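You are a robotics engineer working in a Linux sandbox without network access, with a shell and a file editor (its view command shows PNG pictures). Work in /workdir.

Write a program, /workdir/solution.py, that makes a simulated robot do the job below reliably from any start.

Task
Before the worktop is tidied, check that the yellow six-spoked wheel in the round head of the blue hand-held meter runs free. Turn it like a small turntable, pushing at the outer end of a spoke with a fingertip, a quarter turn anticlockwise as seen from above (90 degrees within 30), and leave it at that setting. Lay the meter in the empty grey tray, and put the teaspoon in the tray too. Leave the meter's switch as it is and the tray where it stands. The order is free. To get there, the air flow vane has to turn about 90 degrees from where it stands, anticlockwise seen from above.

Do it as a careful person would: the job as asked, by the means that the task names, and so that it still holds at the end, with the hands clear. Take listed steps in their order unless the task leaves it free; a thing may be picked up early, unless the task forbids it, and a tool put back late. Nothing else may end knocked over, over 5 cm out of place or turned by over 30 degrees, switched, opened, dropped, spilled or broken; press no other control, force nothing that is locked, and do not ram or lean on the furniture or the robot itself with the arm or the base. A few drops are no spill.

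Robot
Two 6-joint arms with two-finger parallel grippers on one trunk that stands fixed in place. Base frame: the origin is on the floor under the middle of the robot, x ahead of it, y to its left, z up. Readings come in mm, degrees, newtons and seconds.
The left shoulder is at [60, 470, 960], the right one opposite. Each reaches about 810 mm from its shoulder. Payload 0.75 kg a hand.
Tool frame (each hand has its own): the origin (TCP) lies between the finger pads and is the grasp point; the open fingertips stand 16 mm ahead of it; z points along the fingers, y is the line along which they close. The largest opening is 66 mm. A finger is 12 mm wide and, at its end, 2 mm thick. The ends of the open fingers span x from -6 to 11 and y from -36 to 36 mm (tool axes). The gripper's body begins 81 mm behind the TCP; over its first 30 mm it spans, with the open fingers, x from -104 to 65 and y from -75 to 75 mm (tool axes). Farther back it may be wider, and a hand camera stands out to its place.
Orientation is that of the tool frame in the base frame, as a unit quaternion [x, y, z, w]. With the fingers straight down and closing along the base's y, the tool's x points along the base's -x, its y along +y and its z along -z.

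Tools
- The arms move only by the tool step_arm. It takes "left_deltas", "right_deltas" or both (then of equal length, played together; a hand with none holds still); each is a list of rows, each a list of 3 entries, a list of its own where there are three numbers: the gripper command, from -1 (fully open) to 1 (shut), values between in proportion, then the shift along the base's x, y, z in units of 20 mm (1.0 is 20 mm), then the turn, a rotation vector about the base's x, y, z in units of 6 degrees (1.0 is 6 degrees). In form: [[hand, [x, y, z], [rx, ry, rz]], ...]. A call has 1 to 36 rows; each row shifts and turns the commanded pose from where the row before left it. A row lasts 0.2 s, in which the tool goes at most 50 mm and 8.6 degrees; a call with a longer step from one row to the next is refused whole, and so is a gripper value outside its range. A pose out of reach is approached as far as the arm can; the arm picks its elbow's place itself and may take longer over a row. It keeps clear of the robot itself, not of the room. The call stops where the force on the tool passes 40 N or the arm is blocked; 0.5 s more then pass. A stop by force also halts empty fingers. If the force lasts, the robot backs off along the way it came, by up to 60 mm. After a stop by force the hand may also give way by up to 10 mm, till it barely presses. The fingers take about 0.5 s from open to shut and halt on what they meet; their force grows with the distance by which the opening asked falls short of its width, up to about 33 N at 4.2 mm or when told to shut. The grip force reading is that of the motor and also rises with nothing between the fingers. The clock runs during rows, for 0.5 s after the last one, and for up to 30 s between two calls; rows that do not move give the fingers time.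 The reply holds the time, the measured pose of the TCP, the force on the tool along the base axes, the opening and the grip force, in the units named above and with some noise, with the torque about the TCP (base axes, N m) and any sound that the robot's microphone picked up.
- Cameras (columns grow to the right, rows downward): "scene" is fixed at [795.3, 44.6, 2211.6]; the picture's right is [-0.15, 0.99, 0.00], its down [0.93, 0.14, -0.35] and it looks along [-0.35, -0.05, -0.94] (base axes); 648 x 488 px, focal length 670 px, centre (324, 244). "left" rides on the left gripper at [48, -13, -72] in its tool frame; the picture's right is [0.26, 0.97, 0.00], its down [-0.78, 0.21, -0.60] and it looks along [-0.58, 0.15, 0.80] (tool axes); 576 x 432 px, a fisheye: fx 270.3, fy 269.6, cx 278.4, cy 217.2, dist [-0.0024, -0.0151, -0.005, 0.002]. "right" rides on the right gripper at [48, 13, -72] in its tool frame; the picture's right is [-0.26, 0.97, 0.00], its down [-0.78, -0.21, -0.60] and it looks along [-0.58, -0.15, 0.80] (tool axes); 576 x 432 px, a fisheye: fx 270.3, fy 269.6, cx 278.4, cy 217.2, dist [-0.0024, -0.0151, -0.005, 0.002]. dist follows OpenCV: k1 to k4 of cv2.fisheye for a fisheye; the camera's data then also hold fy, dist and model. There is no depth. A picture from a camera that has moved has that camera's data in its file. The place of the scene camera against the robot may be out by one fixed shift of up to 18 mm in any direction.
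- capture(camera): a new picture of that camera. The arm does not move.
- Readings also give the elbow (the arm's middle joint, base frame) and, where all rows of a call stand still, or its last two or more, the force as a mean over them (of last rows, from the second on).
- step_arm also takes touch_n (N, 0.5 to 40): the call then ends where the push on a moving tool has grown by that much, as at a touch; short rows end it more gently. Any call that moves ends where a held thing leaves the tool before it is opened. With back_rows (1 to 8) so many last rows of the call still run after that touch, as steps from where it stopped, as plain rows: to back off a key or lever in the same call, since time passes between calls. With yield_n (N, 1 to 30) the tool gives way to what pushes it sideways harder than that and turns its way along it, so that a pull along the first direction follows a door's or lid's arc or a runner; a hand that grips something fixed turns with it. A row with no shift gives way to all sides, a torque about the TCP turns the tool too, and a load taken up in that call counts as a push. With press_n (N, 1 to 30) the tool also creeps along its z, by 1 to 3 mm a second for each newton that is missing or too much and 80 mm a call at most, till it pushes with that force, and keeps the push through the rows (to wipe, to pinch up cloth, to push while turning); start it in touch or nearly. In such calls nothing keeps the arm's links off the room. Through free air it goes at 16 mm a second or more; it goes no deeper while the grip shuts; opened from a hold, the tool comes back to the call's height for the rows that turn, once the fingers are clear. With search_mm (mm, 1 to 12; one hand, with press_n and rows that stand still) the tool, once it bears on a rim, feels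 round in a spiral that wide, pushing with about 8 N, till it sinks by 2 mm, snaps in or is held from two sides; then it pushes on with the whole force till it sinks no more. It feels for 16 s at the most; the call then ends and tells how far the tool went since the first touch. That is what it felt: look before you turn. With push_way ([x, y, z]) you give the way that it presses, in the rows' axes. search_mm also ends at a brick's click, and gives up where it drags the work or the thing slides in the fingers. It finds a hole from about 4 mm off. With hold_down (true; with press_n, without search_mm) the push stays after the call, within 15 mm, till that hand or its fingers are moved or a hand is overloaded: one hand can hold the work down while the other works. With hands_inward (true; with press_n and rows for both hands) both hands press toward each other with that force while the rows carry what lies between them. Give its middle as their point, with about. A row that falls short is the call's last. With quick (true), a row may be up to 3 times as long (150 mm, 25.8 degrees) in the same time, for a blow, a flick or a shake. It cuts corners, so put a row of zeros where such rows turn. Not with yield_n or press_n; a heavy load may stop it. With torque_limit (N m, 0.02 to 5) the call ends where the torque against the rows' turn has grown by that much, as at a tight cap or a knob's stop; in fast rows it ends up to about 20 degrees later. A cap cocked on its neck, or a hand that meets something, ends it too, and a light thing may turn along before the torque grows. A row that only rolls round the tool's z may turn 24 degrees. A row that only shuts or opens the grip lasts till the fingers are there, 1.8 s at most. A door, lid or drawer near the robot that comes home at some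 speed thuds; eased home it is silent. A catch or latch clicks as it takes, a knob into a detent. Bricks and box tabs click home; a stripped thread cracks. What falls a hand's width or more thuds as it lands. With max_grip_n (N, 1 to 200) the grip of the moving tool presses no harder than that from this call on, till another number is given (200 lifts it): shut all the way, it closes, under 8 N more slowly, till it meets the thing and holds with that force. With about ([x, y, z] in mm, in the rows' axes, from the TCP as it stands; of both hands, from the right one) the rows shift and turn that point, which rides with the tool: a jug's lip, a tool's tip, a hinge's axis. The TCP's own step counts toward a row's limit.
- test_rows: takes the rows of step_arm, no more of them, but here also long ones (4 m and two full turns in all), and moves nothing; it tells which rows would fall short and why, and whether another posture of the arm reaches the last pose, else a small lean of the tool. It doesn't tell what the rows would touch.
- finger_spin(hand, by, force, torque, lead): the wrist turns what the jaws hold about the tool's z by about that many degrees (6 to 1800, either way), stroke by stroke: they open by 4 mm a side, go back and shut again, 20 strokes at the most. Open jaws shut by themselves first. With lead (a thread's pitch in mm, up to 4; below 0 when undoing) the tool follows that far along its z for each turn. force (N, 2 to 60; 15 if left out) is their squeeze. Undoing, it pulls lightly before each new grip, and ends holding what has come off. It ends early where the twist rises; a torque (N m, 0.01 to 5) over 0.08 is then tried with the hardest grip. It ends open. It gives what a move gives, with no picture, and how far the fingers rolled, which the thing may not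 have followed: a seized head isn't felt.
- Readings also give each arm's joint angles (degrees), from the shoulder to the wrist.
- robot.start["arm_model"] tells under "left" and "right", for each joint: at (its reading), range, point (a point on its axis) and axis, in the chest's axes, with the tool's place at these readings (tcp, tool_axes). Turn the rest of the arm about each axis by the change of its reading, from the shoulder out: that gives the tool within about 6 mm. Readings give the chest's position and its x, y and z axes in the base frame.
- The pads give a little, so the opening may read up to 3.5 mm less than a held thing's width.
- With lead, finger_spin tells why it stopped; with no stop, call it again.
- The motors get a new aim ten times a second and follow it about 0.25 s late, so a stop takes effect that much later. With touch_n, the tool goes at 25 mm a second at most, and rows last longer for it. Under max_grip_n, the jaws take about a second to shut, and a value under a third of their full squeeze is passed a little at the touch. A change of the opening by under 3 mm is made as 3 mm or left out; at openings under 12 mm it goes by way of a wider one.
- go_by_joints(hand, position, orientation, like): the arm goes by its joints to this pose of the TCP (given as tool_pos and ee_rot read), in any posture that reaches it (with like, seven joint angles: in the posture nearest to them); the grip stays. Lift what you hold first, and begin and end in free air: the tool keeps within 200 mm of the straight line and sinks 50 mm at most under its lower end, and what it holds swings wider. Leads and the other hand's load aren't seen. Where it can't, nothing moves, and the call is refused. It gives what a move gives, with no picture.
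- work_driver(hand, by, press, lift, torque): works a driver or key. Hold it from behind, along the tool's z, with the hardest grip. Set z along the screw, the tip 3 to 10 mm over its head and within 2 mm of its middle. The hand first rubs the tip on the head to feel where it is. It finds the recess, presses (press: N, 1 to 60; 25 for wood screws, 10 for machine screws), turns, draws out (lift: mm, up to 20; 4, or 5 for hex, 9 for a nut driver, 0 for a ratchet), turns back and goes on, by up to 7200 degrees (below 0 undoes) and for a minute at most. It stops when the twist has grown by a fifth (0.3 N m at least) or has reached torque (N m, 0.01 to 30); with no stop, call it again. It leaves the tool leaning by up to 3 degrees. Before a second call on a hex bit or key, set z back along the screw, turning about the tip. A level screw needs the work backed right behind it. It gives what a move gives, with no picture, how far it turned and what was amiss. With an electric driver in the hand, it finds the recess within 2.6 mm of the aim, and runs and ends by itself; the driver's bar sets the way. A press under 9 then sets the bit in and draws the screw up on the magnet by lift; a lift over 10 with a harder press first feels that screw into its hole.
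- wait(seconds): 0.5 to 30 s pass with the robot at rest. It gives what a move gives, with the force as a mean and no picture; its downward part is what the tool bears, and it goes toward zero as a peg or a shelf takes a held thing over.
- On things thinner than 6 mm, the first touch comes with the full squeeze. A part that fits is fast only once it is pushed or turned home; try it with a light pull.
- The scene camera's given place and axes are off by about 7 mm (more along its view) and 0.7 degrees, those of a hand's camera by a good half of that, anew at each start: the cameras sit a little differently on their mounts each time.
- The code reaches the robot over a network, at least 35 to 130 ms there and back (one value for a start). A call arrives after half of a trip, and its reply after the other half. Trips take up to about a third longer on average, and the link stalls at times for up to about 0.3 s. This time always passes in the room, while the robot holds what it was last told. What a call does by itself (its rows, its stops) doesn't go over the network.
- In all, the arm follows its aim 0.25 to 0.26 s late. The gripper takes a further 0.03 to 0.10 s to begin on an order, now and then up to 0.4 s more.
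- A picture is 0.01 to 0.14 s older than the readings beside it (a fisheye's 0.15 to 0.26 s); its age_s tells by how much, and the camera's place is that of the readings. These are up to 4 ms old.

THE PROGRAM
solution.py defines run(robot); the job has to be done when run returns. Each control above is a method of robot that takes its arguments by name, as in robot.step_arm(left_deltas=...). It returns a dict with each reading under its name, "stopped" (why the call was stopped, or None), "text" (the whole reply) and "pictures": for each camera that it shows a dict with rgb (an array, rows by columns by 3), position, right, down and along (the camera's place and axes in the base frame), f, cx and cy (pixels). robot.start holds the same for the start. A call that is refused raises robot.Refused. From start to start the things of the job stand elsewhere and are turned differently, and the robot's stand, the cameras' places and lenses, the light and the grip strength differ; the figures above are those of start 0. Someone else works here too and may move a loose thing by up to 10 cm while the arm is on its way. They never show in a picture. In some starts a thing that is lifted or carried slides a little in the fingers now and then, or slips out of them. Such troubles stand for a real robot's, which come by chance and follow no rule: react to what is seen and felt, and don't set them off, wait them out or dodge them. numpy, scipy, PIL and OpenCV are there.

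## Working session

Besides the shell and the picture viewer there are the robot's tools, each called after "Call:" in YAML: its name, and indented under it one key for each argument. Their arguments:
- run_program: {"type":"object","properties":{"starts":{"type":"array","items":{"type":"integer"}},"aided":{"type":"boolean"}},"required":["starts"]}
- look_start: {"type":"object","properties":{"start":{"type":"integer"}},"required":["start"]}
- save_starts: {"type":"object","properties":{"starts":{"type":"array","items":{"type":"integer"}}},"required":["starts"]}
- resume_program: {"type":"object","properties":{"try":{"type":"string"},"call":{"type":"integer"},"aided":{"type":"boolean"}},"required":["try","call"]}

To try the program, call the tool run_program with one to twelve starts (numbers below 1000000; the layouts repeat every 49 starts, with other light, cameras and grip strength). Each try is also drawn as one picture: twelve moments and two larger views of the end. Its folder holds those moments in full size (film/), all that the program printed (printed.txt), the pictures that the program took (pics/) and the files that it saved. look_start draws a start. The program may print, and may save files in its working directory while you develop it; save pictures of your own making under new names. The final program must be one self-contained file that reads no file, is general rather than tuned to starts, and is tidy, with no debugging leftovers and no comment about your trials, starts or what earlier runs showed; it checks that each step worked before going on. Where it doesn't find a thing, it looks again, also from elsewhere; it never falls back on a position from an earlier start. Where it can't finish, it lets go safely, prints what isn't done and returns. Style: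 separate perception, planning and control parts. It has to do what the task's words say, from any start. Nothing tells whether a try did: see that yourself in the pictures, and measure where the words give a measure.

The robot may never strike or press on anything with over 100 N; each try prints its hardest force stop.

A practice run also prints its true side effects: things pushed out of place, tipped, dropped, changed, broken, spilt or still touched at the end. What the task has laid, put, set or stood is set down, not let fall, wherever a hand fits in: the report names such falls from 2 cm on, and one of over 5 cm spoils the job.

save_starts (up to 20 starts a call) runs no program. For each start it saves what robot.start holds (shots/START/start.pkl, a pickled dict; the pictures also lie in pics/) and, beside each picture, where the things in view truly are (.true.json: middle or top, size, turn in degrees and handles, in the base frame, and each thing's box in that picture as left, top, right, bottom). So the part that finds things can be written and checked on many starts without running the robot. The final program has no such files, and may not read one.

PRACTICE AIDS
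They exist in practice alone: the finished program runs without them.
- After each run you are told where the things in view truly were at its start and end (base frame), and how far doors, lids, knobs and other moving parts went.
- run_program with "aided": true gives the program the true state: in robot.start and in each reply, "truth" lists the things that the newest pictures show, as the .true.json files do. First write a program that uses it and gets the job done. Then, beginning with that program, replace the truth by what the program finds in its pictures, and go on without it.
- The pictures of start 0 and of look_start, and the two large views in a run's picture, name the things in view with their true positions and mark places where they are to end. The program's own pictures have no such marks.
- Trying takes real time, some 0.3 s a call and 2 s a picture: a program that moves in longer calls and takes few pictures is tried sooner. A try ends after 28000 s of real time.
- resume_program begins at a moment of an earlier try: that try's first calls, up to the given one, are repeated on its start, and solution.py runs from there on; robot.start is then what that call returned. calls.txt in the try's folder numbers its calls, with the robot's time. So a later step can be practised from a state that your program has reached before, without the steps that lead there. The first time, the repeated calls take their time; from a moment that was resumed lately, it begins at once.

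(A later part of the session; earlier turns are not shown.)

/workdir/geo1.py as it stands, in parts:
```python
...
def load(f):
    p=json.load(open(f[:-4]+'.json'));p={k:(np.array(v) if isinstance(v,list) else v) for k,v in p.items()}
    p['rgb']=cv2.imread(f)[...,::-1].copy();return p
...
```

```bash
cd /workdir && cat src/c_meter.py src/e_kin.py src/g_arm.py
```

```text
DISPLAY, SPOKES, RING_INSIDE, RING_OUTSIDE = range(4)


def meter_outline(wheel):
    outline = Outline()
    (x0, x1), half, z = DISPLAY_X, DISPLAY_HALF_WIDTH, BODY_TOP + 0.3
    for x, sign in ((x0, -1), (x1, 1)):
        outline.add_line([x, -half, z], [x, half, z], [sign, 0, 0], DISPLAY, 12)
        outline.add_line([x0, sign * half, z], [x1, sign * half, z], [0, sign, 0], DISPLAY, 8)
    for angle in wheel + np.arange(0, 360, SPOKE_PITCH):
        along, across = heading(angle), heading(angle + 90)
        end, half = HUB + SPOKE_LENGTH * along, SPOKE_HALF_WIDTH * across
        for sign in (1, -1):
            outline.add_line(HUB + 8.5 * along + sign * half, end + sign * half, sign * across, SPOKES, 5)
        outline.add_line(end - 0.8 * half, end + 0.8 * half, along, SPOKES, 3)
    angles = np.arange(0, 360, 7.5)
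    middle = np.r_[HUB[:2], RING_TOP]
    outline.add(middle + RING_INNER * heading(angles), heading(angles + 90), -heading(angles), RING_INSIDE)
    outline.add(middle + RING_OUTER * heading(angles), heading(angles + 90), heading(angles), RING_OUTSIDE)
    return outline


def meter_points_showing(view, frame, outline):
    """Which outline points are hidden neither by the meter itself nor by the fingers."""
    points = outline.points
    rays = apply(inverse(frame), view.camera[:3, 3]) - points

    def crossing(z):
        return points + rays * ((z - points[:, 2]) / rays[:, 2])[:, None]

    under_rim = np.linalg.norm(crossing(RING_TOP)[:, :2] - HUB[:2], axis=1) > RING_INNER - 0.8
    above = crossing(BODY_TOP)
    under_body = (above[:, 0] < BODY_X[1]) & (np.abs(above[:, 1]) < BODY_HALF_WIDTH)
    wall_shows = (rays * outline.outward).sum(1) > 0.05 * rays[:, 2]
    hidden = ((outline.channel == SPOKES) & under_rim) | ((outline.channel != DISPLAY) & under_body)
    hidden |= (outline.channel == RING_OUTSIDE) & (wall_shows | (points[:, 0] < HUB[0] - 15))
    return ~hidden & view.sees(apply(frame, points))


class MeterFit:
    """The meter's pose and its wheel's angle (known up to a spoke pitch), fitted near a guess."""

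    def __init__(self, view, frame, wheel=None, shift=6.0, tilt=3.0, yaw=5.0):
        red, green, blue = view.rgb.transpose(2, 0, 1)
        channels = [red, (red + green) / 2 - 0.5 * blue, blue, blue - red]
        frame, wheel = self.search(view, channels, frame, wheel, shift)
        pixel = view.focal[0] / np.linalg.norm(apply(frame, HUB) - view.camera[:3, 3])

        def model(change):
            outline, moved = meter_outline(wheel + change[6]), nudged(frame, change, HUB)
            return outline, moved, lambda: meter_points_showing(view, moved, outline)

        first = float(np.clip(3 * pixel, 3, 7))
        change, found = fit_outline(view, channels, model, [shift, shift, shift, tilt, tilt, yaw, 8],
                                    (first, first, 4, 3, 2, 2), 8)
        outline, self.pose, showing = model(change)
        self.wheel = wheel + change[6]
        showing = showing()
        self.found = np.bincount(outline.channel[found], minlength=4)
        self.share = found.sum() / max(showing.sum(), 1)
        self.wheel_seen = self.share > 0.55 and self.found[SPOKES] >= 14
        self.body_seen = self.share > 0.55 and self.found[DISPLAY] >= 14

    @staticmethod
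    def search(view, channels, frame, wheel, shift):
        """Best shift of the guess, and best angle of the wheel if that is not known."""
        steps = np.linspace(-1.5 * shift, 1.5 * shift, 13)
        frames = np.array([frame @ pose(offset) for offset in grid(steps, steps, [-shift, 0, shift])])
        best = (-np.inf, frame, wheel or 0.0)
        for angle in np.arange(0, SPOKE_PITCH, 7.5) if wheel is None else [wheel]:
            outline = meter_outline(angle)
            showing = meter_points_showing(view, frame, outline)
            if showing.any():
                scores = edge_scores(view, channels, outline, frames, showing, 40)
                if scores.max() > best[0]:
                    best = (scores.max(), frames[scores.argmax()], angle)
        return best[1:]


# ======================================================================================
# Planning
# ======================================================================================

class Kinematics:
    """One arm's six moving joints, from the model that the robot gives."""

    def __init__(self, start, side):
        model = start["arm_model"][side]
        chest = pose(start["chest position"], np.array(start["chest axes"]).T)
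        self.moving = [i for i, (low, high) in enumerate(model["range"]) if high > low]
        self.rest = np.array(model["at"])[self.moving]
        self.limits = np.array(model["range"])[self.moving]
        self.points = apply(chest, model["point"])[self.moving]
        self.axes = unit(np.array(model["axis"])[self.moving] @ chest[:3, :3].T)
        self.tool = chest @ pose(model["tcp"], Rotation.from_matrix(np.array(model["tool_axes"]).T).as_matrix())
        self.shoulder, elbow, _, wrist = self.points[1:5]
        self.hand_length = np.linalg.norm(self.tool[:3, 3] - wrist)
        self.arm_length = np.linalg.norm(elbow - self.shoulder) + np.linalg.norm(wrist - elbow)

    def forward(self, joints):
        """The tool's pose, and how it shifts and turns for a degree of each joint."""
        chain, axes, points = np.eye(4), [], []
        for axis, point, angle in zip(self.axes, self.points, joints - self.rest):
            axes.append(chain[:3, :3] @ axis)
            points.append(apply(chain, point))
            rotation = turn(axis * angle)
            chain = chain @ pose(point - rotation @ point, rotation)
        tool = chain @ self.tool
        return tool, np.c_[np.radians(np.cross(axes, tool[:3, 3] - np.array(points))), axes].T

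    def solve(self, target, joints):
        """Joint angles for a tool pose, near the given ones."""
        joints = np.array(joints, float)
        for _ in range(40):
            tool, slopes = self.forward(joints)
            error = np.r_[target[:3, 3] - tool[:3, 3], turn_between(tool, target)]
            step = np.linalg.solve(slopes.T @ slopes + 1e-4 * np.eye(6), slopes.T @ error)
            joints += step * min(1, 20 / max(np.abs(step).max(), 1e-9))
            if np.abs(step).max() < 1e-3:
                break
        joints[5] = wrap(joints[5])
        return joints

    def slack(self, tools):
        """How far the arm is from being stretched straight at these tool poses."""
        wrists = tools[..., :3, 3] - self.hand_length * tools[..., :3, 2]
        return self.arm_length - np.linalg.norm(wrists - self.shoulder, axis=-1)

    def roll(self, tools):
        """Nearly the last joint's angle at these tool poses: 0 with the camera toward the shoulder."""
        wrists = tools[..., :3, 3] - self.hand_length * tools[..., :3, 2]
        back = (self.shoulder - wrists) * [1, 1, 0]
        return np.degrees(np.arctan2((back * tools[..., :3, 1]).sum(-1), (back * tools[..., :3, 0]).sum(-1)))


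def hand_down(yaw, pitch=0.0, roll=0.0):
    """Tool axes with the fingers down and the camera on the side that yaw points to; pitch leans
    the hand toward that side, roll toward the left of it."""
    return turn([0, 0, yaw]) @ turn([-roll, 0, 0]) @ turn([0, pitch, 0]) @ np.diag([1.0, -1.0, -1.0])


# ======================================================================================
# Control
# ======================================================================================

class Arm:
    """One arm with its hand and camera.

    Friction lets each joint rest anywhere within a dead band round its command. The arm keeps
    track of where in that band each joint is, and commands each move with the band taken up.
    """

    DEAD_BAND = np.array([0.18, 0.95, 0.45, 0.16, 0.26, 0.16])
    ROW_SHIFT, ROW_TURN, MAX_ROWS = 20.0, 6.0, 36

    def __init__(self, robot, side):
        self.robot, self.side = robot, side
        self.kinematics = Kinematics(robot.start, side)
        self.mount, self.mount_share = nominal_mount(side), 0.0
        self.band, self.lag = self.DEAD_BAND.copy(), np.zeros(6)
        self.grip = -1.0
        self.read(robot.start)

    def read(self, reply):
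        name = self.side + "_"
        self.tool = pose(reply[name + "tool_pos"], Rotation.from_quat(reply[name + "ee_rot"]).as_matrix())
        rough = np.array(reply[name + "joint angles"])[self.kinematics.moving]
        self.joints = self.kinematics.solve(self.tool, rough)
        self.opening = reply[name + "finger_gap"]
        self.force = np.array(reply[name + "contact_force"])
        self.stopped = reply["stopped"]

    def play(self, poses, rests=0, **options):
        """Send the steps between these commanded poses as rows."""
        rows = [[self.grip, list((after[:3, 3] - before[:3, 3]) / self.ROW_SHIFT),
                 list(turn_between(before, after) / self.ROW_TURN)] for before, after in zip(poses, poses[1:])]
        rows += [[self.grip, [0, 0, 0], [0, 0, 0]]] * rests
        for first in range(0, len(rows), self.MAX_ROWS):
            self.read(self.robot.step_arm(**{self.side + "_deltas": rows[first:first + self.MAX_ROWS]}, **options))
            if self.stopped:
                break

    def step_joints(self, goal, speed, still=0.05, **options):
        """One move to these joint angles, with the TCP on a straight line."""
        before = self.joints
        travel = goal - before
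        moves = np.abs(travel) > still
        start = before + self.lag
        end = np.where(moves, goal + np.sign(travel) * self.band, before + 0.6 * self.lag)
        first, last = self.kinematics.forward(start)[0], self.kinematics.forward(end)[0]
        count = int(np.ceil(max(np.linalg.norm(last[:3, 3] - first[:3, 3]) / (0.2 * speed),
                                np.linalg.norm((end - start)[[0, 3, 4, 5]]) / 8,
                                np.linalg.norm(turn_between(first, last)) / 8, 1)))
        while True:
            poses = [pose(first[:3, 3] + share * (last[:3, 3] - first[:3, 3]),
                          self.kinematics.forward(start + share * (end - start))[0][:3, :3])
                     for share in np.linspace(0, 1, count + 1)]
            if max(np.linalg.norm(turn_between(a, b)) for a, b in zip(poses, poses[1:])) < 8.3:
                break
            count += 1
        self.play(poses, 1, **options)
        moved = self.joints - before
        self.lag = np.clip(end - self.joints, -self.band, self.band)
        self.lag = np.where(moves & (moved * np.sign(travel) > 0.2), np.sign(travel) * self.band, self.lag)
        if self.stopped:
            self.lag[:] = 0

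    def move(self, target, speed=150.0, within=None, point=(0, 0, 0), tries=4, **options):
        """Move the tool to a pose; with `within`, correct till a point of the tool is that near."""
        if self.kinematics.slack(target) < 3:
            raise Trouble("a place is out of the %s arm's reach" % self.side)
        for _ in range(tries):
            self.step_joints(self.kinematics.solve(target, self.joints), speed, **options)
            miss = np.linalg.norm(apply(target, point) - apply(self.tool, point))
            if self.stopped or within is None or miss < within:
                break
        return miss

    def set_opening(self, opening, rests=3, **options):
        self.grip = float(np.clip(1 - 2 * opening / FULL_OPENING, -1, 1))
        self.play([], rests, **options)

    def look(self):
        picture = self.robot.capture(camera=self.side)["pictures"][self.side]
        if self.opening > FULL_OPENING - 1 and self.mount_share < 0.97:
            mount, share = measure_mount(picture, self.side)
            if share > max(self.mount_share, 0.6):
                self.mount, self.mount_share = mount, share
        return View(picture, self.tool @ self.mount, self.tool, self.opening)
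```

```bash
cd /workdir && cat explib.py x1.py showlog.py summ.py mont.py geo1.py
```

```text
import numpy as np, pickle
from scipy.spatial.transform import Rotation as Rot
np.set_printoptions(precision=1,suppress=True)
def down(yaw):
    return Rot.from_euler('z',yaw,degrees=True)*Rot.from_quat([0,1,0,0])
LOG=[]
class Arm:
    def __init__(s,robot,side):
        s.r=robot;s.side=side;s.last=robot.start
        s.p=np.array(s.last[side+'_tool_pos']);s.R=Rot.from_quat(s.last[side+'_ee_rot']);s.g=-1
    def go(s,p,R=None,g=None,step=30,still=2,**kw):
        R=s.R if R is None else R
        if g is not None:s.g=g
        d=np.array(p,float)-s.p; rv=np.degrees((R*s.R.inv()).as_rotvec())
        n=int(max(1,np.ceil(np.linalg.norm(d)/step),np.ceil(np.linalg.norm(rv)/8)))
        rows=[[s.g,list(d/n/20),list(rv/n/6)]]*n+[[s.g,[0,0,0],[0,0,0]]]*still
        s.last=s.r.step_arm(**{s.side+'_deltas':rows},**kw)
        s.p=np.array(p,float);s.R=R
        L=s.last
        print('go',s.p,'err',np.array(L[s.side+'_tool_pos'])-s.p,'rot',np.degrees((Rot.from_quat(L[s.side+'_ee_rot'])*R.inv()).as_rotvec()),'F',L[s.side+'_contact_force'],'gap',L[s.side+'_finger_gap'],L['stopped'],L['time_s'])
        return L
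    def cap(s,cam=None):
        c=s.r.capture(camera=cam or s.side)
        LOG.append(dict(side=s.side,cam=cam or s.side,pic=c['pictures'][cam or s.side],read={k:v for k,v in s.last.items() if k not in('pictures','text')},truth=c.get('truth')))
        pickle.dump(LOG,open('log.pkl','wb'))
import pickle
np.set_printoptions(precision=1,suppress=True,linewidth=160)
def run(robot):
    T={t['name']:t for t in robot.start['truth'] if 'top' not in t}
    m=T['air flow meter'];M=flat_pose(m['centre'][0],m['centre'][1],m['yaw']+90);M0=M.copy()
    arm=Arm(robot,'left');LOG=[];S=[]
    cap=robot.capture;last={}
    def capture(camera):
        r=cap(camera=camera);last['t']={t['name']:t for t in r['truth'] if 'top' not in t};return r
    robot.capture=capture
    sj=arm.step_joints
    def step_joints(goal,speed,**k):
        b=arm.joints.copy();lag=arm.lag.copy();sj(goal,speed,**k);S.append((b,lag,goal,arm.joints.copy()))
    arm.step_joints=step_joints
    st={'M':M,'w':None}
    def look(tag,shift=3.,tilt=1.,yaw=1.,wheel=True):
        v=arm.look();f=MeterFit(v,st['M'],st['w'] if wheel else None,shift,tilt,yaw)
        if f.wheel_seen: st['M']=f.pose;st['w']=f.wheel
        tip=apply(inverse(f.pose)@arm.tool,TIP)-HUB
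        t=last['t'];tv=t.get('air flow vane',{});tm=t.get('air flow meter',{})
        print(tag,'fit',f.pose[:3,3],turn_between(M0,f.pose),'w %.1f'%f.wheel,f.found,'%.2f'%f.share,'tip r %.1f a %.1f z %.1f'%(np.hypot(*tip[:2]),np.degrees(np.arctan2(tip[1],tip[0])),tip[2]),'TRUE',tv.get('now'),tm.get('centre'),tm.get('yaw'),'F',arm.force)
        LOG.append((tag,v.picture,arm.tool,arm.mount,arm.opening,f.pose,t));pickle.dump((LOG,S),open('log.pkl','wb'))
    gap=18.;TIP=np.array([4,-(gap/2-TIP_INSET),TIP_Z])
    def at(phi,z,r=19.5):
        R=hand_down(phi+90);return st['M']@pose(HUB+r*heading(phi)+[0,0,z]-R@TIP,R)
    phi=min((0,-60),key=lambda p:max(abs(arm.kinematics.roll(at(p+d,0))) for d in range(0,100,10)))
    print('phi',phi,[arm.kinematics.roll(at(phi+d,0)).round() for d in (0,50,100)],arm.kinematics.slack(at(phi,60)))
    arm.move(st['M']@pose([40,0,100],hand_down(phi+90)));look('high',10,4,5)
    print(arm.mount_share,arm.mount[:3,3])
    arm.set_opening(gap);print(arm.opening)
    for z in (35,16,4,-2):
        print(arm.move(at(phi,z),speed=40,within=.8,point=TIP));look('z%d'%z)
    for d in range(15,100,15):
        st['w']+=0
        print(arm.move(at(phi+d,-2),speed=15,within=.8,point=TIP));look('d%d'%d,wheel=False)
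    for z in (4,20):
        print(arm.move(at(phi+d,z),speed=20));look('up',wheel=False)
    arm.move(at(phi+d,60));arm.set_opening(66)
    yaw=min((0,180),key=lambda y:abs(arm.kinematics.roll(st['M']@pose([-10,0,20],hand_down(y)))))
    G=lambda z:st['M']@pose([-12,0,z],hand_down(yaw))
    arm.move(G(100));look('g100',4,3,3,False)
    arm.move(G(60),within=1.5);look('g60')
    arm.move(G(23),within=1.5,speed=50);look('g23')
    arm.set_opening(0,5);print(arm.opening);look('shut')
    H=inverse(arm.tool)@st['M'];g=arm.tool.copy()
    arm.move(raised(g,70),speed=80);st['M']=arm.tool@H;look('lift');print((inverse(H)@inverse(arm.tool)@st['M'])[:3,3],turn_between(H,inverse(arm.tool)@st['M']))
    s=-1 if arm.joints[5]>0 else 1
    g2=g@pose((0,0,0),turn([0,0,80*s]))
    arm.move(raised(g2,70));st['M']=arm.tool@H;look('turned');print(arm.joints)
    arm.move(raised(g,70));st['M']=arm.tool@H;look('back')
    arm.move(raised(g,10),speed=60)
    arm.move(raised(g,-15),speed=25,touch_n=5);print('touch',arm.stopped,arm.tool[:3,3]-g[:3,3],arm.force)
    arm.set_opening(66);arm.move(raised(g,70));st['M']=g@H;look('end')
import sys,pickle
from core import *
from mont import *
L,S=pickle.load(open(sys.argv[1]+'/log.pkl','rb'))
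idx=[int(a) for a in sys.argv[2].split(',')]
out=[]
for i in idx:
    tag,p,tool,mount,op,M,t=L[i][:7]
    v=View(p,tool@mount,tool,op);c=v.project(apply(M,HUB)).astype(int);x0,y0=max(0,c[0]-110),max(0,c[1]-100)
    im=cv2.resize((255*(p['rgb'][y0:y0+200,x0:x0+220,::-1]/255.)**.6).astype(np.uint8),None,fx=2.7,fy=2.7,interpolation=cv2.INTER_CUBIC)
    out.append(im)
montage(out,3,'view/a.png',1,[L[i][0] for i in idx])
import json,pickle,glob,os,sys
for s in sorted(int(os.path.basename(p)) for p in glob.glob('shots/*')):
    T={}
    for c in ['scene','left','right']:
        for t in json.load(open(f'shots/{s}/pics/000_{c}.true.json'))['things']:
            k=t['name']+('_top' if 'top' in t else '')
            T.setdefault(k,t)
    st=pickle.load(open(f'shots/{s}/start.pkl','rb'))
    def f(n):
        t=T.get(n)
        if not t: return n+' ---'
        return f"{n.split()[-1]} {[int(v) for v in t['centre']]} {t.get('yaw','')} {[int(v) for v in t.get('size',[])]}"
    print(s,f('air flow meter'),f('air flow vane'),f('teaspoon'),f('door kit tray'),sep=' | ')
    print('    ',st['left_tool_pos'],st['right_tool_pos'],st['chest position'],st['pictures']['scene']['position'],st['pictures']['scene']['f'],[k for k in T if k not in ('air flow meter','air flow vane','teaspoon','door kit tray','door kit tray_top','air flow meter switch','oak knob','first wood screw','second wood screw','fixing rail')])
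import sys,cv2,numpy as np
def montage(files,cols,out,scale=1.0,labels=None):
    ims=[]
    for i,f in enumerate(files):
        im=cv2.imread(f) if isinstance(f,str) else f
        if scale!=1: im=cv2.resize(im,None,fx=scale,fy=scale,interpolation=cv2.INTER_AREA if scale<1 else cv2.INTER_CUBIC)
        im=im.copy()
        if labels: cv2.putText(im,str(labels[i]),(5,20),0,0.6,(0,0,255),2)
        ims.append(im)
    h=max(i.shape[0] for i in ims); w=max(i.shape[1] for i in ims)
    rows=(len(ims)+cols-1)//cols
    M=np.zeros((rows*h,cols*w,3),np.uint8)
    for i,im in enumerate(ims):
        r,c=divmod(i,cols); M[r*h:r*h+im.shape[0],c*w:c*w+im.shape[1]]=im
    cv2.imwrite(out,M)
if __name__=='__main__':
    for k in range(4):
        S=[s for s in range(1+k*9,1+k*9+9)]
        montage([f'shots/{s}/pics/000_scene.png' for s in S],3,f'view/scene{k}.png',1.0,S)
from mont import *
from cam import *
import json,glob
from scipy.optimize import least_squares
from scipy.spatial.transform import Rotation as Rot
from scipy.ndimage import map_coordinates as mc
def load(f):
    p=json.load(open(f[:-4]+'.json'));p={k:(np.array(v) if isinstance(v,list) else v) for k,v in p.items()}
    p['rgb']=cv2.imread(f)[...,::-1].copy();return p
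if __name__=='__main__':
    P=[load(f'runs/003_start0/pics/{n}_left.png') for n in '002 004 006 029 032 035 037 011'.split()]
    out=[]
    for p in P:
        im=plane_view(p,np.array([330.,250,943]),np.array([1.,0,0]),np.array([0,1.,0]),660,360,3)
        out.append(im[::-1,:,::-1])
    montage(out,3,'view/a.png',1)
```

```bash
cd /workdir && python summ.py | head -80; cat shots/0/pics/000_scene.true.json | python -c "
import json,sys
d=json.load(sys.stdin)
for t in d['things']: print(t)"; ls runs/006_start2 runs/006_start2/film; cat runs/006_start2/printed.txt | cut -c1-260
```

```text
0 | meter [437, 310, 929] 89.0 [56, 178, 28] | vane [376, 311, 925]  [] | teaspoon [515, -346, 922] 102.0 [140, 29, 14] | tray [468, -114, 935] 180.0 [220, 160, 40]
     [302.1, 185.0, 1106.7] [282.4, -66.9, 1105.4] [0.1, 0.1, 959.9] [ 795.3   44.6 2211.6] 670.4 []
1 | meter [494, 284, 929] 179.0 [56, 178, 28] | vane [493, 223, 925]  [] | teaspoon [389, -128, 922] 109.0 [140, 29, 14] | tray [393, 61, 935] -12.0 [220, 160, 40]
     [376.4, 364.1, 1131.1] [284.6, -55.9, 1105.0] [0.2, 0.1, 960.1] [ 547.4  224.8 1838.3] 495.2 ['driver battery release key', 'battery pack', 'first panel cam', 'third wood screw', 'first standing dowel', 'cordless driver trigger']
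2 | meter [408, 270, 929] 110.0 [56, 178, 28] | vane [351, 248, 925]  [] | teaspoon [346, -301, 922] 31.0 [140, 29, 14] | tray [397, 4, 935] 81.0 [220, 160, 40]
     [283.0, 214.1, 1132.3] [277.9, -84.6, 1105.5] [0.1, 0.1, 959.8] [ 612.2   -6.1 1866.4] 633.8 ['third wood screw', 'first panel cam', 'driver battery release key', 'first standing dowel', 'drawer side panel', 'second panel cam']
3 | meter [486, 202, 929] -176.0 [56, 178, 28] | vane [491, 141, 925]  [] | teaspoon [414, -257, 922] -146.0 [140, 29, 14] | tray [363, -56, 935] 60.0 [220, 160, 40]
     [309.1, 174.3, 1106.1] [259.4, -129.6, 1106.2] [0.2, -0.1, 960.0] [ 432.3 -276.5 1843.7] 562.0 ['third wood screw', 'first panel cam', 'drawer side panel', 'first standing dowel', 'cross screwdriver']
4 | meter [453, 195, 929] 83.0 [56, 178, 28] | vane [393, 203, 925]  [] | teaspoon [497, -191, 922] 126.0 [140, 29, 14] | tray [394, 51, 935] 1.0 [220, 160, 40]
     [300.6, 188.1, 1106.9] [286.3, -47.2, 1104.6] [0.2, -0.0, 960.2] [ 418.7   26.  1849.6] 625.3 ['third wood screw', 'first panel cam']
5 | meter [388, 179, 929] 21.0 [56, 178, 28] | vane [366, 236, 925]  [] | teaspoon [465, -245, 922] 15.0 [140, 29, 14] | tray [390, -51, 935] 93.0 [220, 160, 40]
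     [265.4, 116.4, 1106.1] [272.8, -99.1, 1106.0] [0.0, 0.1, 960.0] [ 373.5  -28.1 1842.4] 509.7 ['first panel cam', 'third wood screw']
6 | meter [405, 159, 929] 36.0 [56, 178, 28] | vane [369, 209, 925]  [] | teaspoon [385, -345, 922] 106.0 [140, 29, 14] | tray [398, -118, 935] 106.0 [220, 160, 40]
     [271.0, 104.7, 1105.7] [263.5, -121.9, 1106.1] [-0.1, 0.1, 959.8] [ 335.9   32.7 1899.1] 506.7 ['third wood screw', 'first panel cam']
7 | meter [453, 231, 929] -82.0 [56, 178, 28] | vane [513, 240, 925]  [] | teaspoon [398, -342, 922] -63.0 [140, 29, 14] | tray [475, -104, 935] -91.0 [220, 160, 40]
     [316.2, 159.7, 1105.7] [270.1, -105.7, 1132.4] [-0.1, 0.0, 960.0] [ 655.5 -199.4 1857.2] 565.8 ['third wood screw', 'driver battery release key']
8 | meter [385, 170, 929] 111.0 [56, 178, 28] | vane [328, 148, 925]  [] | teaspoon [453, -291, 922] 162.0 [140, 29, 14] | tray [484, -71, 935] 96.0 [220, 160, 40]
     [268.2, 111.2, 1129.7] [269.9, -107.0, 1138.2] [0.0, 0.1, 960.1] [ 526.5  148.1 1802.7] 560.1 ['third wood screw', 'first panel cam']
9 | meter [444, 236, 929] -105.0 [56, 178, 28] | vane [503, 220, 925]  [] | teaspoon [509, -241, 922] 65.0 [140, 29, 14] | tray [426, -13, 935] 61.0 [220, 160, 40]
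     [295.9, 749.0, 1095.9] [272.6, -98.8, 1106.3] [-0.0, -0.0, 959.9] [ 679.9  280.3 2016.2] 480.2 ['screw carton', 'cabinet leg', 'first panel cam']
10 | meter [463, 219, 929] 143.0 [56, 178, 28] | vane [426, 170, 925]  [] | teaspoon [466, -260, 922] 40.0 [140, 29, 14] | tray [427, -7, 935] -32.0 [220, 160, 40]
     [262.7, 123.8, 1106.1] [266.4, -115.2, 1105.5] [-0.1, -0.0, 960.0] [ 496.8  275.  1830.6] 478.2 ['first panel cam', 'third wood screw', 'second panel cam']
11 | meter [486, 159, 929] 80.0 [56, 178, 28] | vane [425, 170, 925]  [] | teaspoon [409, -279, 922] -165.0 [140, 29, 14] | tray [452, -34, 935] 2.0 [220, 160, 40]
     [259.5, 129.5, 1106.9] [262.6, -123.8, 1106.0] [0.0, 0.1, 960.1] [ 586.2    8.8 1838.6] 658.6 ['first panel cam', 'third wood screw']
12 | meter [483, 190, 929] 24.0 [56, 178, 28] | vane [458, 246, 925]  [] | teaspoon [461, -405, 922] 34.0 [140, 29, 14] | tray [473, -78, 935] -96.0 [220, 160, 40]
     [263.1, 646.9, 1129.4] [259.4, -129.6, 1106.4] [-0.1, 0.1, 960.0] [ 640.8  304.9 2023.5] 483.2 ['screw carton', 'cabinet leg']
13 | meter [419, 140, 929] -7.0 [56, 178, 28] | vane [427, 201, 925]  [] | teaspoon [375, -331, 922] 59.0 [140, 29, 14] | tray [396, -104, 935] 77.0 [220, 160, 40]
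     [342.4, 702.8, 1091.2] [263.9, -119.9, 1106.1] [0.1, -0.1, 960.1] [ 328.   255.  2072.5] 670.4 ['cabinet leg', 'screw carton', 'third wood screw', 'first panel cam', 'battery pack']
14 | meter [456, 302, 929] 64.0 [56, 178, 28] | vane [401, 329, 925]  [] | teaspoon [505, -259, 922] -129.0 [140, 29, 14] | tray [394, -30, 935] 7.0 [220, 160, 40]
     [314.2, 163.7, 1106.5] [281.8, -70.6, 1106.1] [0.1, -0.1, 960.0] [ 189.2  248.2 1880.6] 471.9 ['first panel cam']
15 | meter [402, 290, 929] 178.0 [56, 178, 28] | vane [401, 229, 925]  [] | teaspoon [479, -276, 922] 124.0 [140, 29, 14] | tray [373, -52, 935] 0.0 [220, 160, 40]
     [312.6, 167.6, 1106.5] [284.5, -57.9, 1105.6] [-0.2, 0.1, 960.0] [ 333.8  146.4 1904. ] 470.5 ['first panel cam', 'driver battery release key', 'first standing dowel', 'cross screwdriver', 'drawer side panel', 'battery pack']
16 | meter [378, 198, 929] 106.0 [56, 178, 28] | vane [319, 181, 925]  [] | teaspoon [430, -287, 922] -63.0 [140, 29, 14] | tray [369, 6, 935] -157.0 [220, 160, 40]
     [312.9, 167.0, 1106.6] [278.6, -82.9, 1105.6] [-0.0, -0.1, 959.9] [ 576.7  -80.6 2203.8] 670.4 ['third wood screw', 'first panel cam', 'driver battery release key', 'first standing dowel', 'cross screwdriver', 'drawer side panel']
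17 | meter [387, 217, 929] -10.0 [56, 178, 28] | vane [398, 278, 925]  [] | teaspoon [319, -239, 922] -117.0 [140, 29, 14] | tray [359, 16, 935] -3.0 [220, 160, 40]
     [292.4, 200.2, 1106.3] [274.5, -93.0, 1106.2] [-0.0, -0.1, 960.0] [ 454.8   33.6 1862.8] 659.5 ['first panel cam', 'driver battery release key', 'first standing dowel', 'second panel cam', 'drawer side panel', 'battery pack']
18 | meter [397, 241, 929] -119.0 [56, 178, 28] | vane [451, 212, 925]  [] | teaspoon [317, -200, 922] 50.0 [140, 29, 14] | tray [400, -11, 935] -177.0 [220, 160, 40]
     [304.2, 182.7, 1106.9] [282.1, -66.7, 1106.0] [-0.1, -0.2, 960.1] [ 477.7 -141.6 1842.4] 646.6 ['first panel cam', 'first standing dowel', 'driver battery release key', 'drawer side panel', 'cross screwdriver']
19 | meter [444, 97, 929] 83.0 [56, 178, 28] | vane [384, 104, 925]  [] | teaspoon [336, -202, 922] 17.0 [140, 29, 14] | tray [385, -60, 935] 180.0 [220, 160, 40]
     [278.0, 83.6, 1106.1] [258.6, -131.1, 1106.9] [-0.1, 0.1, 960.1] [ 568.6  -58.1 1783.1] 666.0 ['first standing dowel']
20 | meter [360, 318, 929] 23.0 [56, 178, 28] | vane [335, 375, 925]  [] | teaspoon [336, -260, 922] 47.0 [140, 29, 14] | tray [398, 26, 935] 27.0 [220, 160, 40]
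     [343.3, 331.1, 1107.0] [285.4, -53.3, 1105.3] [0.3, 0.0, 959.9] [ 627.8  -58.6 1865.3] 670.4 ['first panel cam', 'driver battery release key', 'third wood screw', 'battery pack', 'second panel cam', 'drawer side panel']
21 | meter [446, 143, 929] -83.0 [56, 178, 28] | vane [506, 151, 925]  [] | teaspoon [392, -257, 922] -172.0 [140, 29, 14] | tray [374, -52, 935] -29.0 [220, 160, 40]
     [267.3, 112.5, 1131.5] [272.4, -101.2, 1131.1] [-0.1, 0.1, 959.9] [ 417.3  -12.8 1844.8] 540.6 ['third wood screw', 'first panel cam', 'first standing dowel', 'second panel cam', 'drawer side panel']
22 | meter [490, 293, 929] 44.0 [56, 178, 28] | vane [447, 337, 925]  [] | teaspoon [462, -350, 922] 74.0 [140, 29, 14] | tray [451, -123, 935] 114.0 [220, 160, 40]
     [265.9, 116.6, 1106.7] [278.6, -81.2, 1105.3] [0.2, -0.0, 960.0] [ 290.9  -32.3 1966. ] 583.2 ['first panel cam']
23 | meter [432, 243, 929] 126.0 [56, 178, 28] | vane [383, 207, 925]  [] | teaspoon [505, -360, 922] 148.0 [140, 29, 14] | tray [412, -156, 935] -6.0 [220, 160, 40]
     [274.1, 95.7, 1105.9] [311.3, -168.5, 1106.3] [0.1, 0.0, 959.9] [ 412.    94.2 1919.9] 470.2 ['first panel cam', 'second panel cam', 'first standing dowel', 'drawer side panel']
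24 | meter [460, 216, 929] -159.0 [56, 178, 28] | vane [482, 159, 925]  [] | teaspoon [373, -238, 922] -105.0 [140, 29, 14] | tray [380, -27, 935] -4.0 [220, 160, 40]
     [303.1, 184.1, 1106.9] [279.1, -78.6, 1105.3] [-0.0, 0.1, 960.0] [ 404.6   11.3 1898.4] 576.3 ['third wood screw', 'driver battery release key', 'first panel cam', 'battery pack', 'first standing dowel', 'cross screwdriver']
25 | meter [514, 328, 929] -102.0 [56, 178, 28] | vane [574, 316, 925]  [] | teaspoon [577, -228, 922] -112.0 [140, 29, 14] | tray [509, 83, 935] -120.0 [220, 160, 40]
     [264.0, 766.4, 1102.8] [286.3, -48.1, 1105.1] [0.0, -0.1, 960.0] [ 576.6  211.2 2062.5] 449.8 ['first panel cam', 'cabinet leg']
26 | meter [390, 218, 929] -176.0 [56, 178, 28] | vane [394, 157, 925]  [] | teaspoon [413, -217, 922] -172.0 [140, 29, 14] | tray [434, -39, 935] 82.0 [220, 160, 40]
     [260.8, 128.2, 1106.7] [278.2, -81.7, 1105.6] [0.1, -0.1, 960.0] [ 387.   -67.1 1844.8] 576.4 ['third wood screw', 'first panel cam', 'first standing dowel', 'driver battery release key']
27 | meter [458, 232, 929] 77.0 [56, 178, 28] | vane [398, 246, 925]  [] | teaspoon [468, -322, 922] 31.0 [140, 29, 14] | tray [459, -33, 935] 99.0 [220, 160, 40]
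     [267.7, 112.2, 1106.2] [274.6, -94.2, 1105.7] [-0.1, -0.1, 959.9] [ 430.4  120.5 1895. ] 473.9 ['first panel cam']
28 | meter [354, 261, 929] -135.0 [56, 178, 28] | vane [397, 218, 925]  [] | teaspoon [478, -244, 922] -89.0 [140, 29, 14] | tray [386, 35, 935] -94.0 [220, 160, 40]
     [314.4, 164.3, 1106.4] [275.4, -90.9, 1105.7] [0.0, 0.1, 960.0] [ 517.3  295.9 2203.4] 670.4 ['first panel cam', 'cross screwdriver', 'first standing dowel', 'drawer side panel', 'second panel cam', 'battery pack']
29 | meter [492, 166, 929] -28.0 [56, 178, 28] | vane [521, 220, 925]  [] | teaspoon [434, -304, 922] -65.0 [140, 29, 14] | tray [485, -110, 935] 180.0 [220, 160, 40]
     [337.0, 709.1, 1091.3] [262.0, -124.4, 1106.5] [-0.1, 0.0, 960.2] [ 420.8  -43.5 2047.9] 670.4 ['screw carton', 'cabinet leg']
30 | meter [451, 200, 929] 156.0 [56, 178, 28] | vane [427, 144, 925]  [] | teaspoon [306, -261, 922] 103.0 [140, 29, 14] | tray [413, -76, 935] 8.0 [220, 160, 40]
     [264.2, 120.4, 1106.3] [266.3, -114.9, 1106.3] [-0.0, 0.0, 960.0] [ 565.1 -163.  1857.7] 646.6 ['third wood screw', 'first standing dowel', 'drawer side panel']
31 | meter [448, 136, 929] -68.0 [56, 178, 28] | vane [505, 158, 925]  [] | teaspoon [358, -283, 922] -32.0 [140, 29, 14] | tray [408, -75, 935] -19.0 [220, 160, 40]
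     [340.0, 704.9, 1094.9] [271.6, -100.8, 1105.8] [0.0, -0.0, 960.0] [ 398.4   53.7 2041.9] 596.8 ['cabinet leg', 'screw carton', 'first panel cam', 'third wood screw', 'battery pack']
32 | meter [346, 289, 929] 55.0 [56, 178, 28] | vane [296, 324, 925]  [] | teaspoon [384, -223, 922] -20.0 [140, 29, 14] | tray [390, 79, 935] 15.0 [220, 160, 40]
     [412.6, 418.9, 1107.2] [300.4, -470.6, 1157.8] [0.1, 0.0, 960.2] [ -64.6   -5.1 1898.8] 516.5 ['driver battery release key', 'battery pack', 'cabinet leg', 'cordless driver trigger', 'moisture meter switch', 'cordless driver', 'driver chuck']
33 | meter [495, 253, 929] 29.0 [56, 178, 28] | vane [465, 307, 925]  [] | teaspoon [371, -286, 922] -128.0 [140, 29, 14] | tray [433, 51, 935] 1.0 [220, 160, 40]
     [294.8, 197.3, 1149.1] [273.6, -95.4, 1105.5] [0.1, -0.1, 959.8] [ 578.1  -36.1 1911.1] 607.5 ['third wood screw']
34 | meter [450, 196, 929] 169.0 [56, 178, 28] | vane [438, 136, 925]  [] | teaspoon [406, -420, 922] 166.0 [140, 29, 14] | tray [348, -150, 935] 177.0 [220, 160, 40]
     [357.5, 682.0, 1092.1] [298.3, -191.2, 1106.9] [-0.1, 0.1, 959.9] [ 270.9  -81.7 2077.4] 525.4 ['cabinet leg', 'screw carton', 'first panel cam', 'battery pack', 'second panel cam', 'drawer side panel', 'first standing dowel', 'driver battery release key']
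35 | meter [344, 131, 929] -6.0 [56, 178, 28] | vane [350, 192, 925]  [] | teaspoon [444, -287, 922] 134.0 [140, 29, 14] | tray [404, -87, 935] -88.0 [220, 160, 40]
     [262.0, 124.9, 1106.4] [310.4, -170.9, 1106.7] [-0.2, -0.2, 959.9] [ 489.1  -73.5 1829. ] 581.4 ['first panel cam', 'first standing dowel', 'second panel cam', 'drawer side panel']
36 | meter [308, 334, 929] -7.0 [56, 178, 28] | vane [316, 394, 925]  [] | teaspoon [451, -304, 922] -57.0 [140, 29, 14] | tray [354, -32, 935] 162.0 [220, 160, 40]
     [340.1, 303.4, 1129.8] [300.2, -469.8, 1158.0] [-0.1, 0.0, 959.9] [ -10.6  -86.  1931.2] 504.2 ['driver battery release key', 'battery pack', 'moisture meter switch', 'second panel cam', 'moisture meter', 'second standing dowel', 'third wood screw']
37 | meter [503, 295, 929] 151.0 [56, 178, 28] | vane [473, 242, 925]  [] | teaspoon [498, -297, 922] -110.0 [140, 29, 14] | tray [453, 7, 935] 125.0 [220, 160, 40]
     [302.7, 184.2, 1107.0] [275.8, -89.4, 1105.5] [-0.1, 0.0, 959.9] [ 674.5  -87.6 1896.1] 563.7 ['third wood screw', 'first panel cam']
{'name': 'air flow vane', 'centre': [376.0, 311.0, 925.0], 'moves': 'turns', 'axis': [0.0, 0.0, 1.0], 'pivot': [376.0, 311.0, 925.0], 'now': -0.0, 'shut_open': [0.0, 360.0], 'box': [479, 295, 500, 314]}
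{'name': 'air flow meter', 'centre': [437.0, 310.0, 929.0], 'size': [56.0, 178.0, 28.0], 'yaw': 89.0, 'tilt': 0, 'foot_top_z': [915.0, 943.0], 'box': [469, 289, 505, 381]}
{'name': 'door kit tray', 'top': [468.0, -114.0, 918.0], 'size': [210.0, 150.0], 'yaw': 180.0}
{'name': 'teaspoon', 'centre': [515.0, -346.0, 922.0], 'size': [140.0, 29.0, 14.0], 'yaw': 102.0, 'tilt': 0, 'foot_top_z': [915.0, 929.0], 'handles': [[519.0, -365.0, 922.0]], 'box': [119, 318, 189, 332]}
{'name': 'door kit tray', 'centre': [468.0, -114.0, 935.0], 'size': [220.0, 160.0, 40.0], 'yaw': 180.0, 'tilt': 0, 'foot_top_z': [915.0, 955.0], 'box': [220, 258, 320, 381]}
{'name': 'air flow meter switch', 'centre': [497.0, 308.0, 956.0], 'handles': [[500.0, 308.0, 962.0]], 'moves': 'turns', 'axis': [-0.02, -1.0, 0.0], 'pivot': [491.0, 308.0, 943.0], 'now': -0.0, 'shut_open': [0.0, 50.0], 'box': [483, 355, 494, 364]}
{'name': 'oak knob', 'centre': [655.0, 310.0, 929.0], 'size': [36.0, 36.0, 28.0], 'yaw': -90.0, 'tilt': 0, 'foot_top_z': [915.0, 943.0], 'box': [470, 438, 491, 458]}
{'name': 'first wood screw', 'centre': [700.0, 210.0, 973.0], 'moves': 'slides', 'axis': [0.0, 0.0, -1.0], 'now': -0.0, 'shut_open': [0.0, 20.0], 'box': [427, 460, 433, 467]}
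{'name': 'second wood screw', 'centre': [700.0, 110.0, 973.0], 'moves': 'slides', 'axis': [0.0, 0.0, -1.0], 'now': -0.0, 'shut_open': [0.0, 20.0], 'box': [370, 452, 376, 458]}
{'name': 'fixing rail', 'centre': [700.0, 110.0, 938.0], 'size': [300.0, 90.0, 47.0], 'yaw': -90.0, 'tilt': 0, 'foot_top_z': [915.0, 962.0], 'box': [286, 419, 457, 488]}
runs/006_start2:
calls.txt
film
film.png
log.pkl
pics
printed.txt
solution.py

runs/006_start2/film:
00_0s.png
01_11s.png
02_16s.png
03_28s.png
04_39s.png
05_51s.png
06_56s.png
07_68s.png
08_77s.png
09_89s.png
10_95s.png
11_102s.png
phi 0 [np.float64(151.0), np.float64(-158.0), np.float64(-111.0)] 183.02495038222474
high fit [399.4 269.1 911.7] [-2.8  3.   2.7] w 30.2 [38 78 46 25] 0.98 tip r 30.8 a 171.2 z 71.0 TRUE -0.0 [408.0, 270.0, 929.0] 110.0 F [ 2.6 -3.1  8.1]
0.8714285714285714 [ 47.8 -15.5 -70.2]
18.2
1.8389877668122168
z35 fit [400.1 273.2 909.1] [-1.9  3.4  3.1] w 29.9 [30 78 25  7] 0.95 tip r 21.7 a 4.6 z 35.6 TRUE -0.0 [408.0, 270.0, 929.0] 110.0 F [ 1.7 -0.2  5.9]
1.480336401874582
z16 fit [401.6 273.9 909.6] [-2.   3.1  3.3] w 30.0 [24 63 20  8] 0.91 tip r 20.0 a -3.2 z 15.9 TRUE -0.0 [408.0, 270.0, 929.0] 110.0 F [ 11.9 -10.6   1.2]
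0.6482863738470573
z4 fit [401.4 274.8 909.5] [-2.   3.   3.2] w 26.6 [22 41 16  4] 0.85 tip r 20.2 a 2.9 z 4.5 TRUE -3.5 [407.0, 269.0, 929.0] 110.0 F [11.1 -6.6 -2.6]
1.2817276597422782
z-2 fit [401.8 275.8 909.6] [-2.1  2.7  2.9] w 29.6 [15 31 18  3] 0.80 tip r 21.3 a 1.8 z -2.4 TRUE -0.8 [407.0, 270.0, 929.0] 110.0 F [-3.9  3.9  4.4]
0.5840675090976081
d15 fit [402.4 277.4 909.7] [-1.5  3.   2.9] w 45.2 [ 3 33 19  3] 0.74 tip r 21.4 a 17.9 z -2.5 TRUE 6.6 [404.0, 280.0, 929.0] 118.0 F [-8.9  6.7  5.2]
1.8056310165455467
d30 fit [398.1 280.2 908.9] [-1.2  3.3  2.8] w 11.6 [ 0 26 13  2] 0.54 tip r 21.3 a 44.0 z -2.2 TRUE 1.9 [379.0, 306.0, 929.0] 149.0 F [ 7.7 -2.5  7.3]
3.5992623293473796
d45 fit [400.9 283.4 910.1] [-1.4  3.1  2.8] w 21.6 [ 0 25 15  2] 0.58 tip r 21.2 a 54.4 z -2.6 TRUE 3.3 [373.0, 315.0, 929.0] 158.0 F [-7.2  3.4 -2.6]
0.6862340904469723
d60 fit [400.3 285.5 910.1] [-1.4  3.2  2.9] w 30.4 [ 0 27 16  3] 0.61 tip r 21.4 a 62.7 z -2.7 TRUE 7.8 [368.0, 318.0, 929.0] 162.0 F [ 12.1 -11.5   7.1]
0.721564639418772
d75 fit [398.2 287.4 910.5] [-0.9  3.3  2.9] w 47.6 [ 0 30 20  3] 0.70 tip r 22.1 a 80.4 z -2.6 TRUE 25.8 [366.0, 321.0, 929.0] 162.0 F [-10.2   6.1   5.9]
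0.6339365047129416
d90 fit [395.6 289.4 910.6] [-1.2  3.5  2.9] w 1.9 [ 0 32 20  4] 0.70 tip r 22.2 a 94.9 z -2.9 TRUE 37.7 [361.0, 324.0, 929.0] 164.0 F [11.5 -7.2  6.2]
4.228407153270918
up fit [393.  290.5 912.7] [-1.9  3.7  3. ] w 1.5 [ 0 35 19  3] 0.72 tip r 22.0 a 94.7 z -2.8 TRUE 37.7 [358.0, 325.0, 931.0] 164.0 F [ 0.2 -1.2 -9.9]
1.2621811169118344
up fit [390.4 291.8 928.9] [-4.3  4.1  2.7] w 2.6 [ 0 31 11  4] 0.53 tip r 22.0 a 97.7 z 0.8 TRUE 38.0 [356.0, 327.0, 944.0] 165.0 F [ -1.6   0.1 -10.9]
g100 fit [394.9 291.4 912.5] [-1.8  3.7  3. ] w 52.5 [0 0 1 0] 0.01 tip r 66.7 a 174.5 z 69.3 TRUE 38.1 [411.0, 190.0, 981.0] -14.0 F [-16.9   6.7  -9.2]
g60 fit [399.  288.3 915.4] [-1.9  3.7  3.2] w 1.5 [3 0 0 0] 0.02 tip r 64.1 a 175.9 z 31.6 TRUE 38.1 [410.0, 186.0, 950.0] -15.0 F [16.7 -7.9  1.2]
g23 fit [397.5 287.7 914.2] [-2.   3.8  2.6] w 1.5 [8 0 0 0] 0.08 tip r 66.7 a 175.6 z -1.5 TRUE 37.3 [409.0, 184.0, 929.0] -14.0 F [ 3.6  0.  28.1]
5.1
shut fit [395.7 290.7 914.9] [-1.9  3.7  3. ] w 1.5 [2 0 0 0] 0.02 tip r 67.1 a 168.8 z -3.1 TRUE 35.9 [401.0, 206.0, 929.0] -13.0 F [ 1.3 -3.5 22.7]
lift fit [388.3 292.5 964.2] [-0.2  6.2  3.4] w 1.5 [4 0 0 0] 0.05 tip r 70.0 a 171.9 z 2.2 TRUE 35.7 [400.0, 212.0, 980.0] -11.0 F [ -0.9   1.3 -11.7]
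[-0.  0.  0.] [ 0. -0. -0.]
turned fit [408.4 277.4 980.7] [ 1.5  4.7 83.6] w 1.5 [4 0 0 0] 0.05 tip r 68.8 a 171.8 z 2.2 TRUE 35.7 [492.0, 269.0, 999.0] 69.0 F [ -1.3   2.2 -10.8]
[ 26.1   8.4  89.1   2.5  84.6 129.4]
back fit [392.2 287.6 979.2] [-2.5  5.3  3.4] w 1.5 [3 0 0 0] 0.04 tip r 70.0 a 171.9 z 2.2 TRUE 35.7 [403.0, 208.0, 998.0] -11.0 F [15.6 -7.7  0.3]
touch stopped in row 5 (left hand): the force on the tool changed by as much as was asked; the commanded pose now lies on the row's line, as far along as the tool got [-1.8  0.1  0.5] [-2.5  0.  -3.3]
end fit [392.  293.3 915.7] [-1.9  3.7  3. ] w 1.5 [0 0 0 0] 0.00 tip r 66.4 a 164.9 z 60.4 TRUE 35.8 [413.0, 179.0, 983.0] -12.0 F [ -2.   -0.4 -11.6]
```

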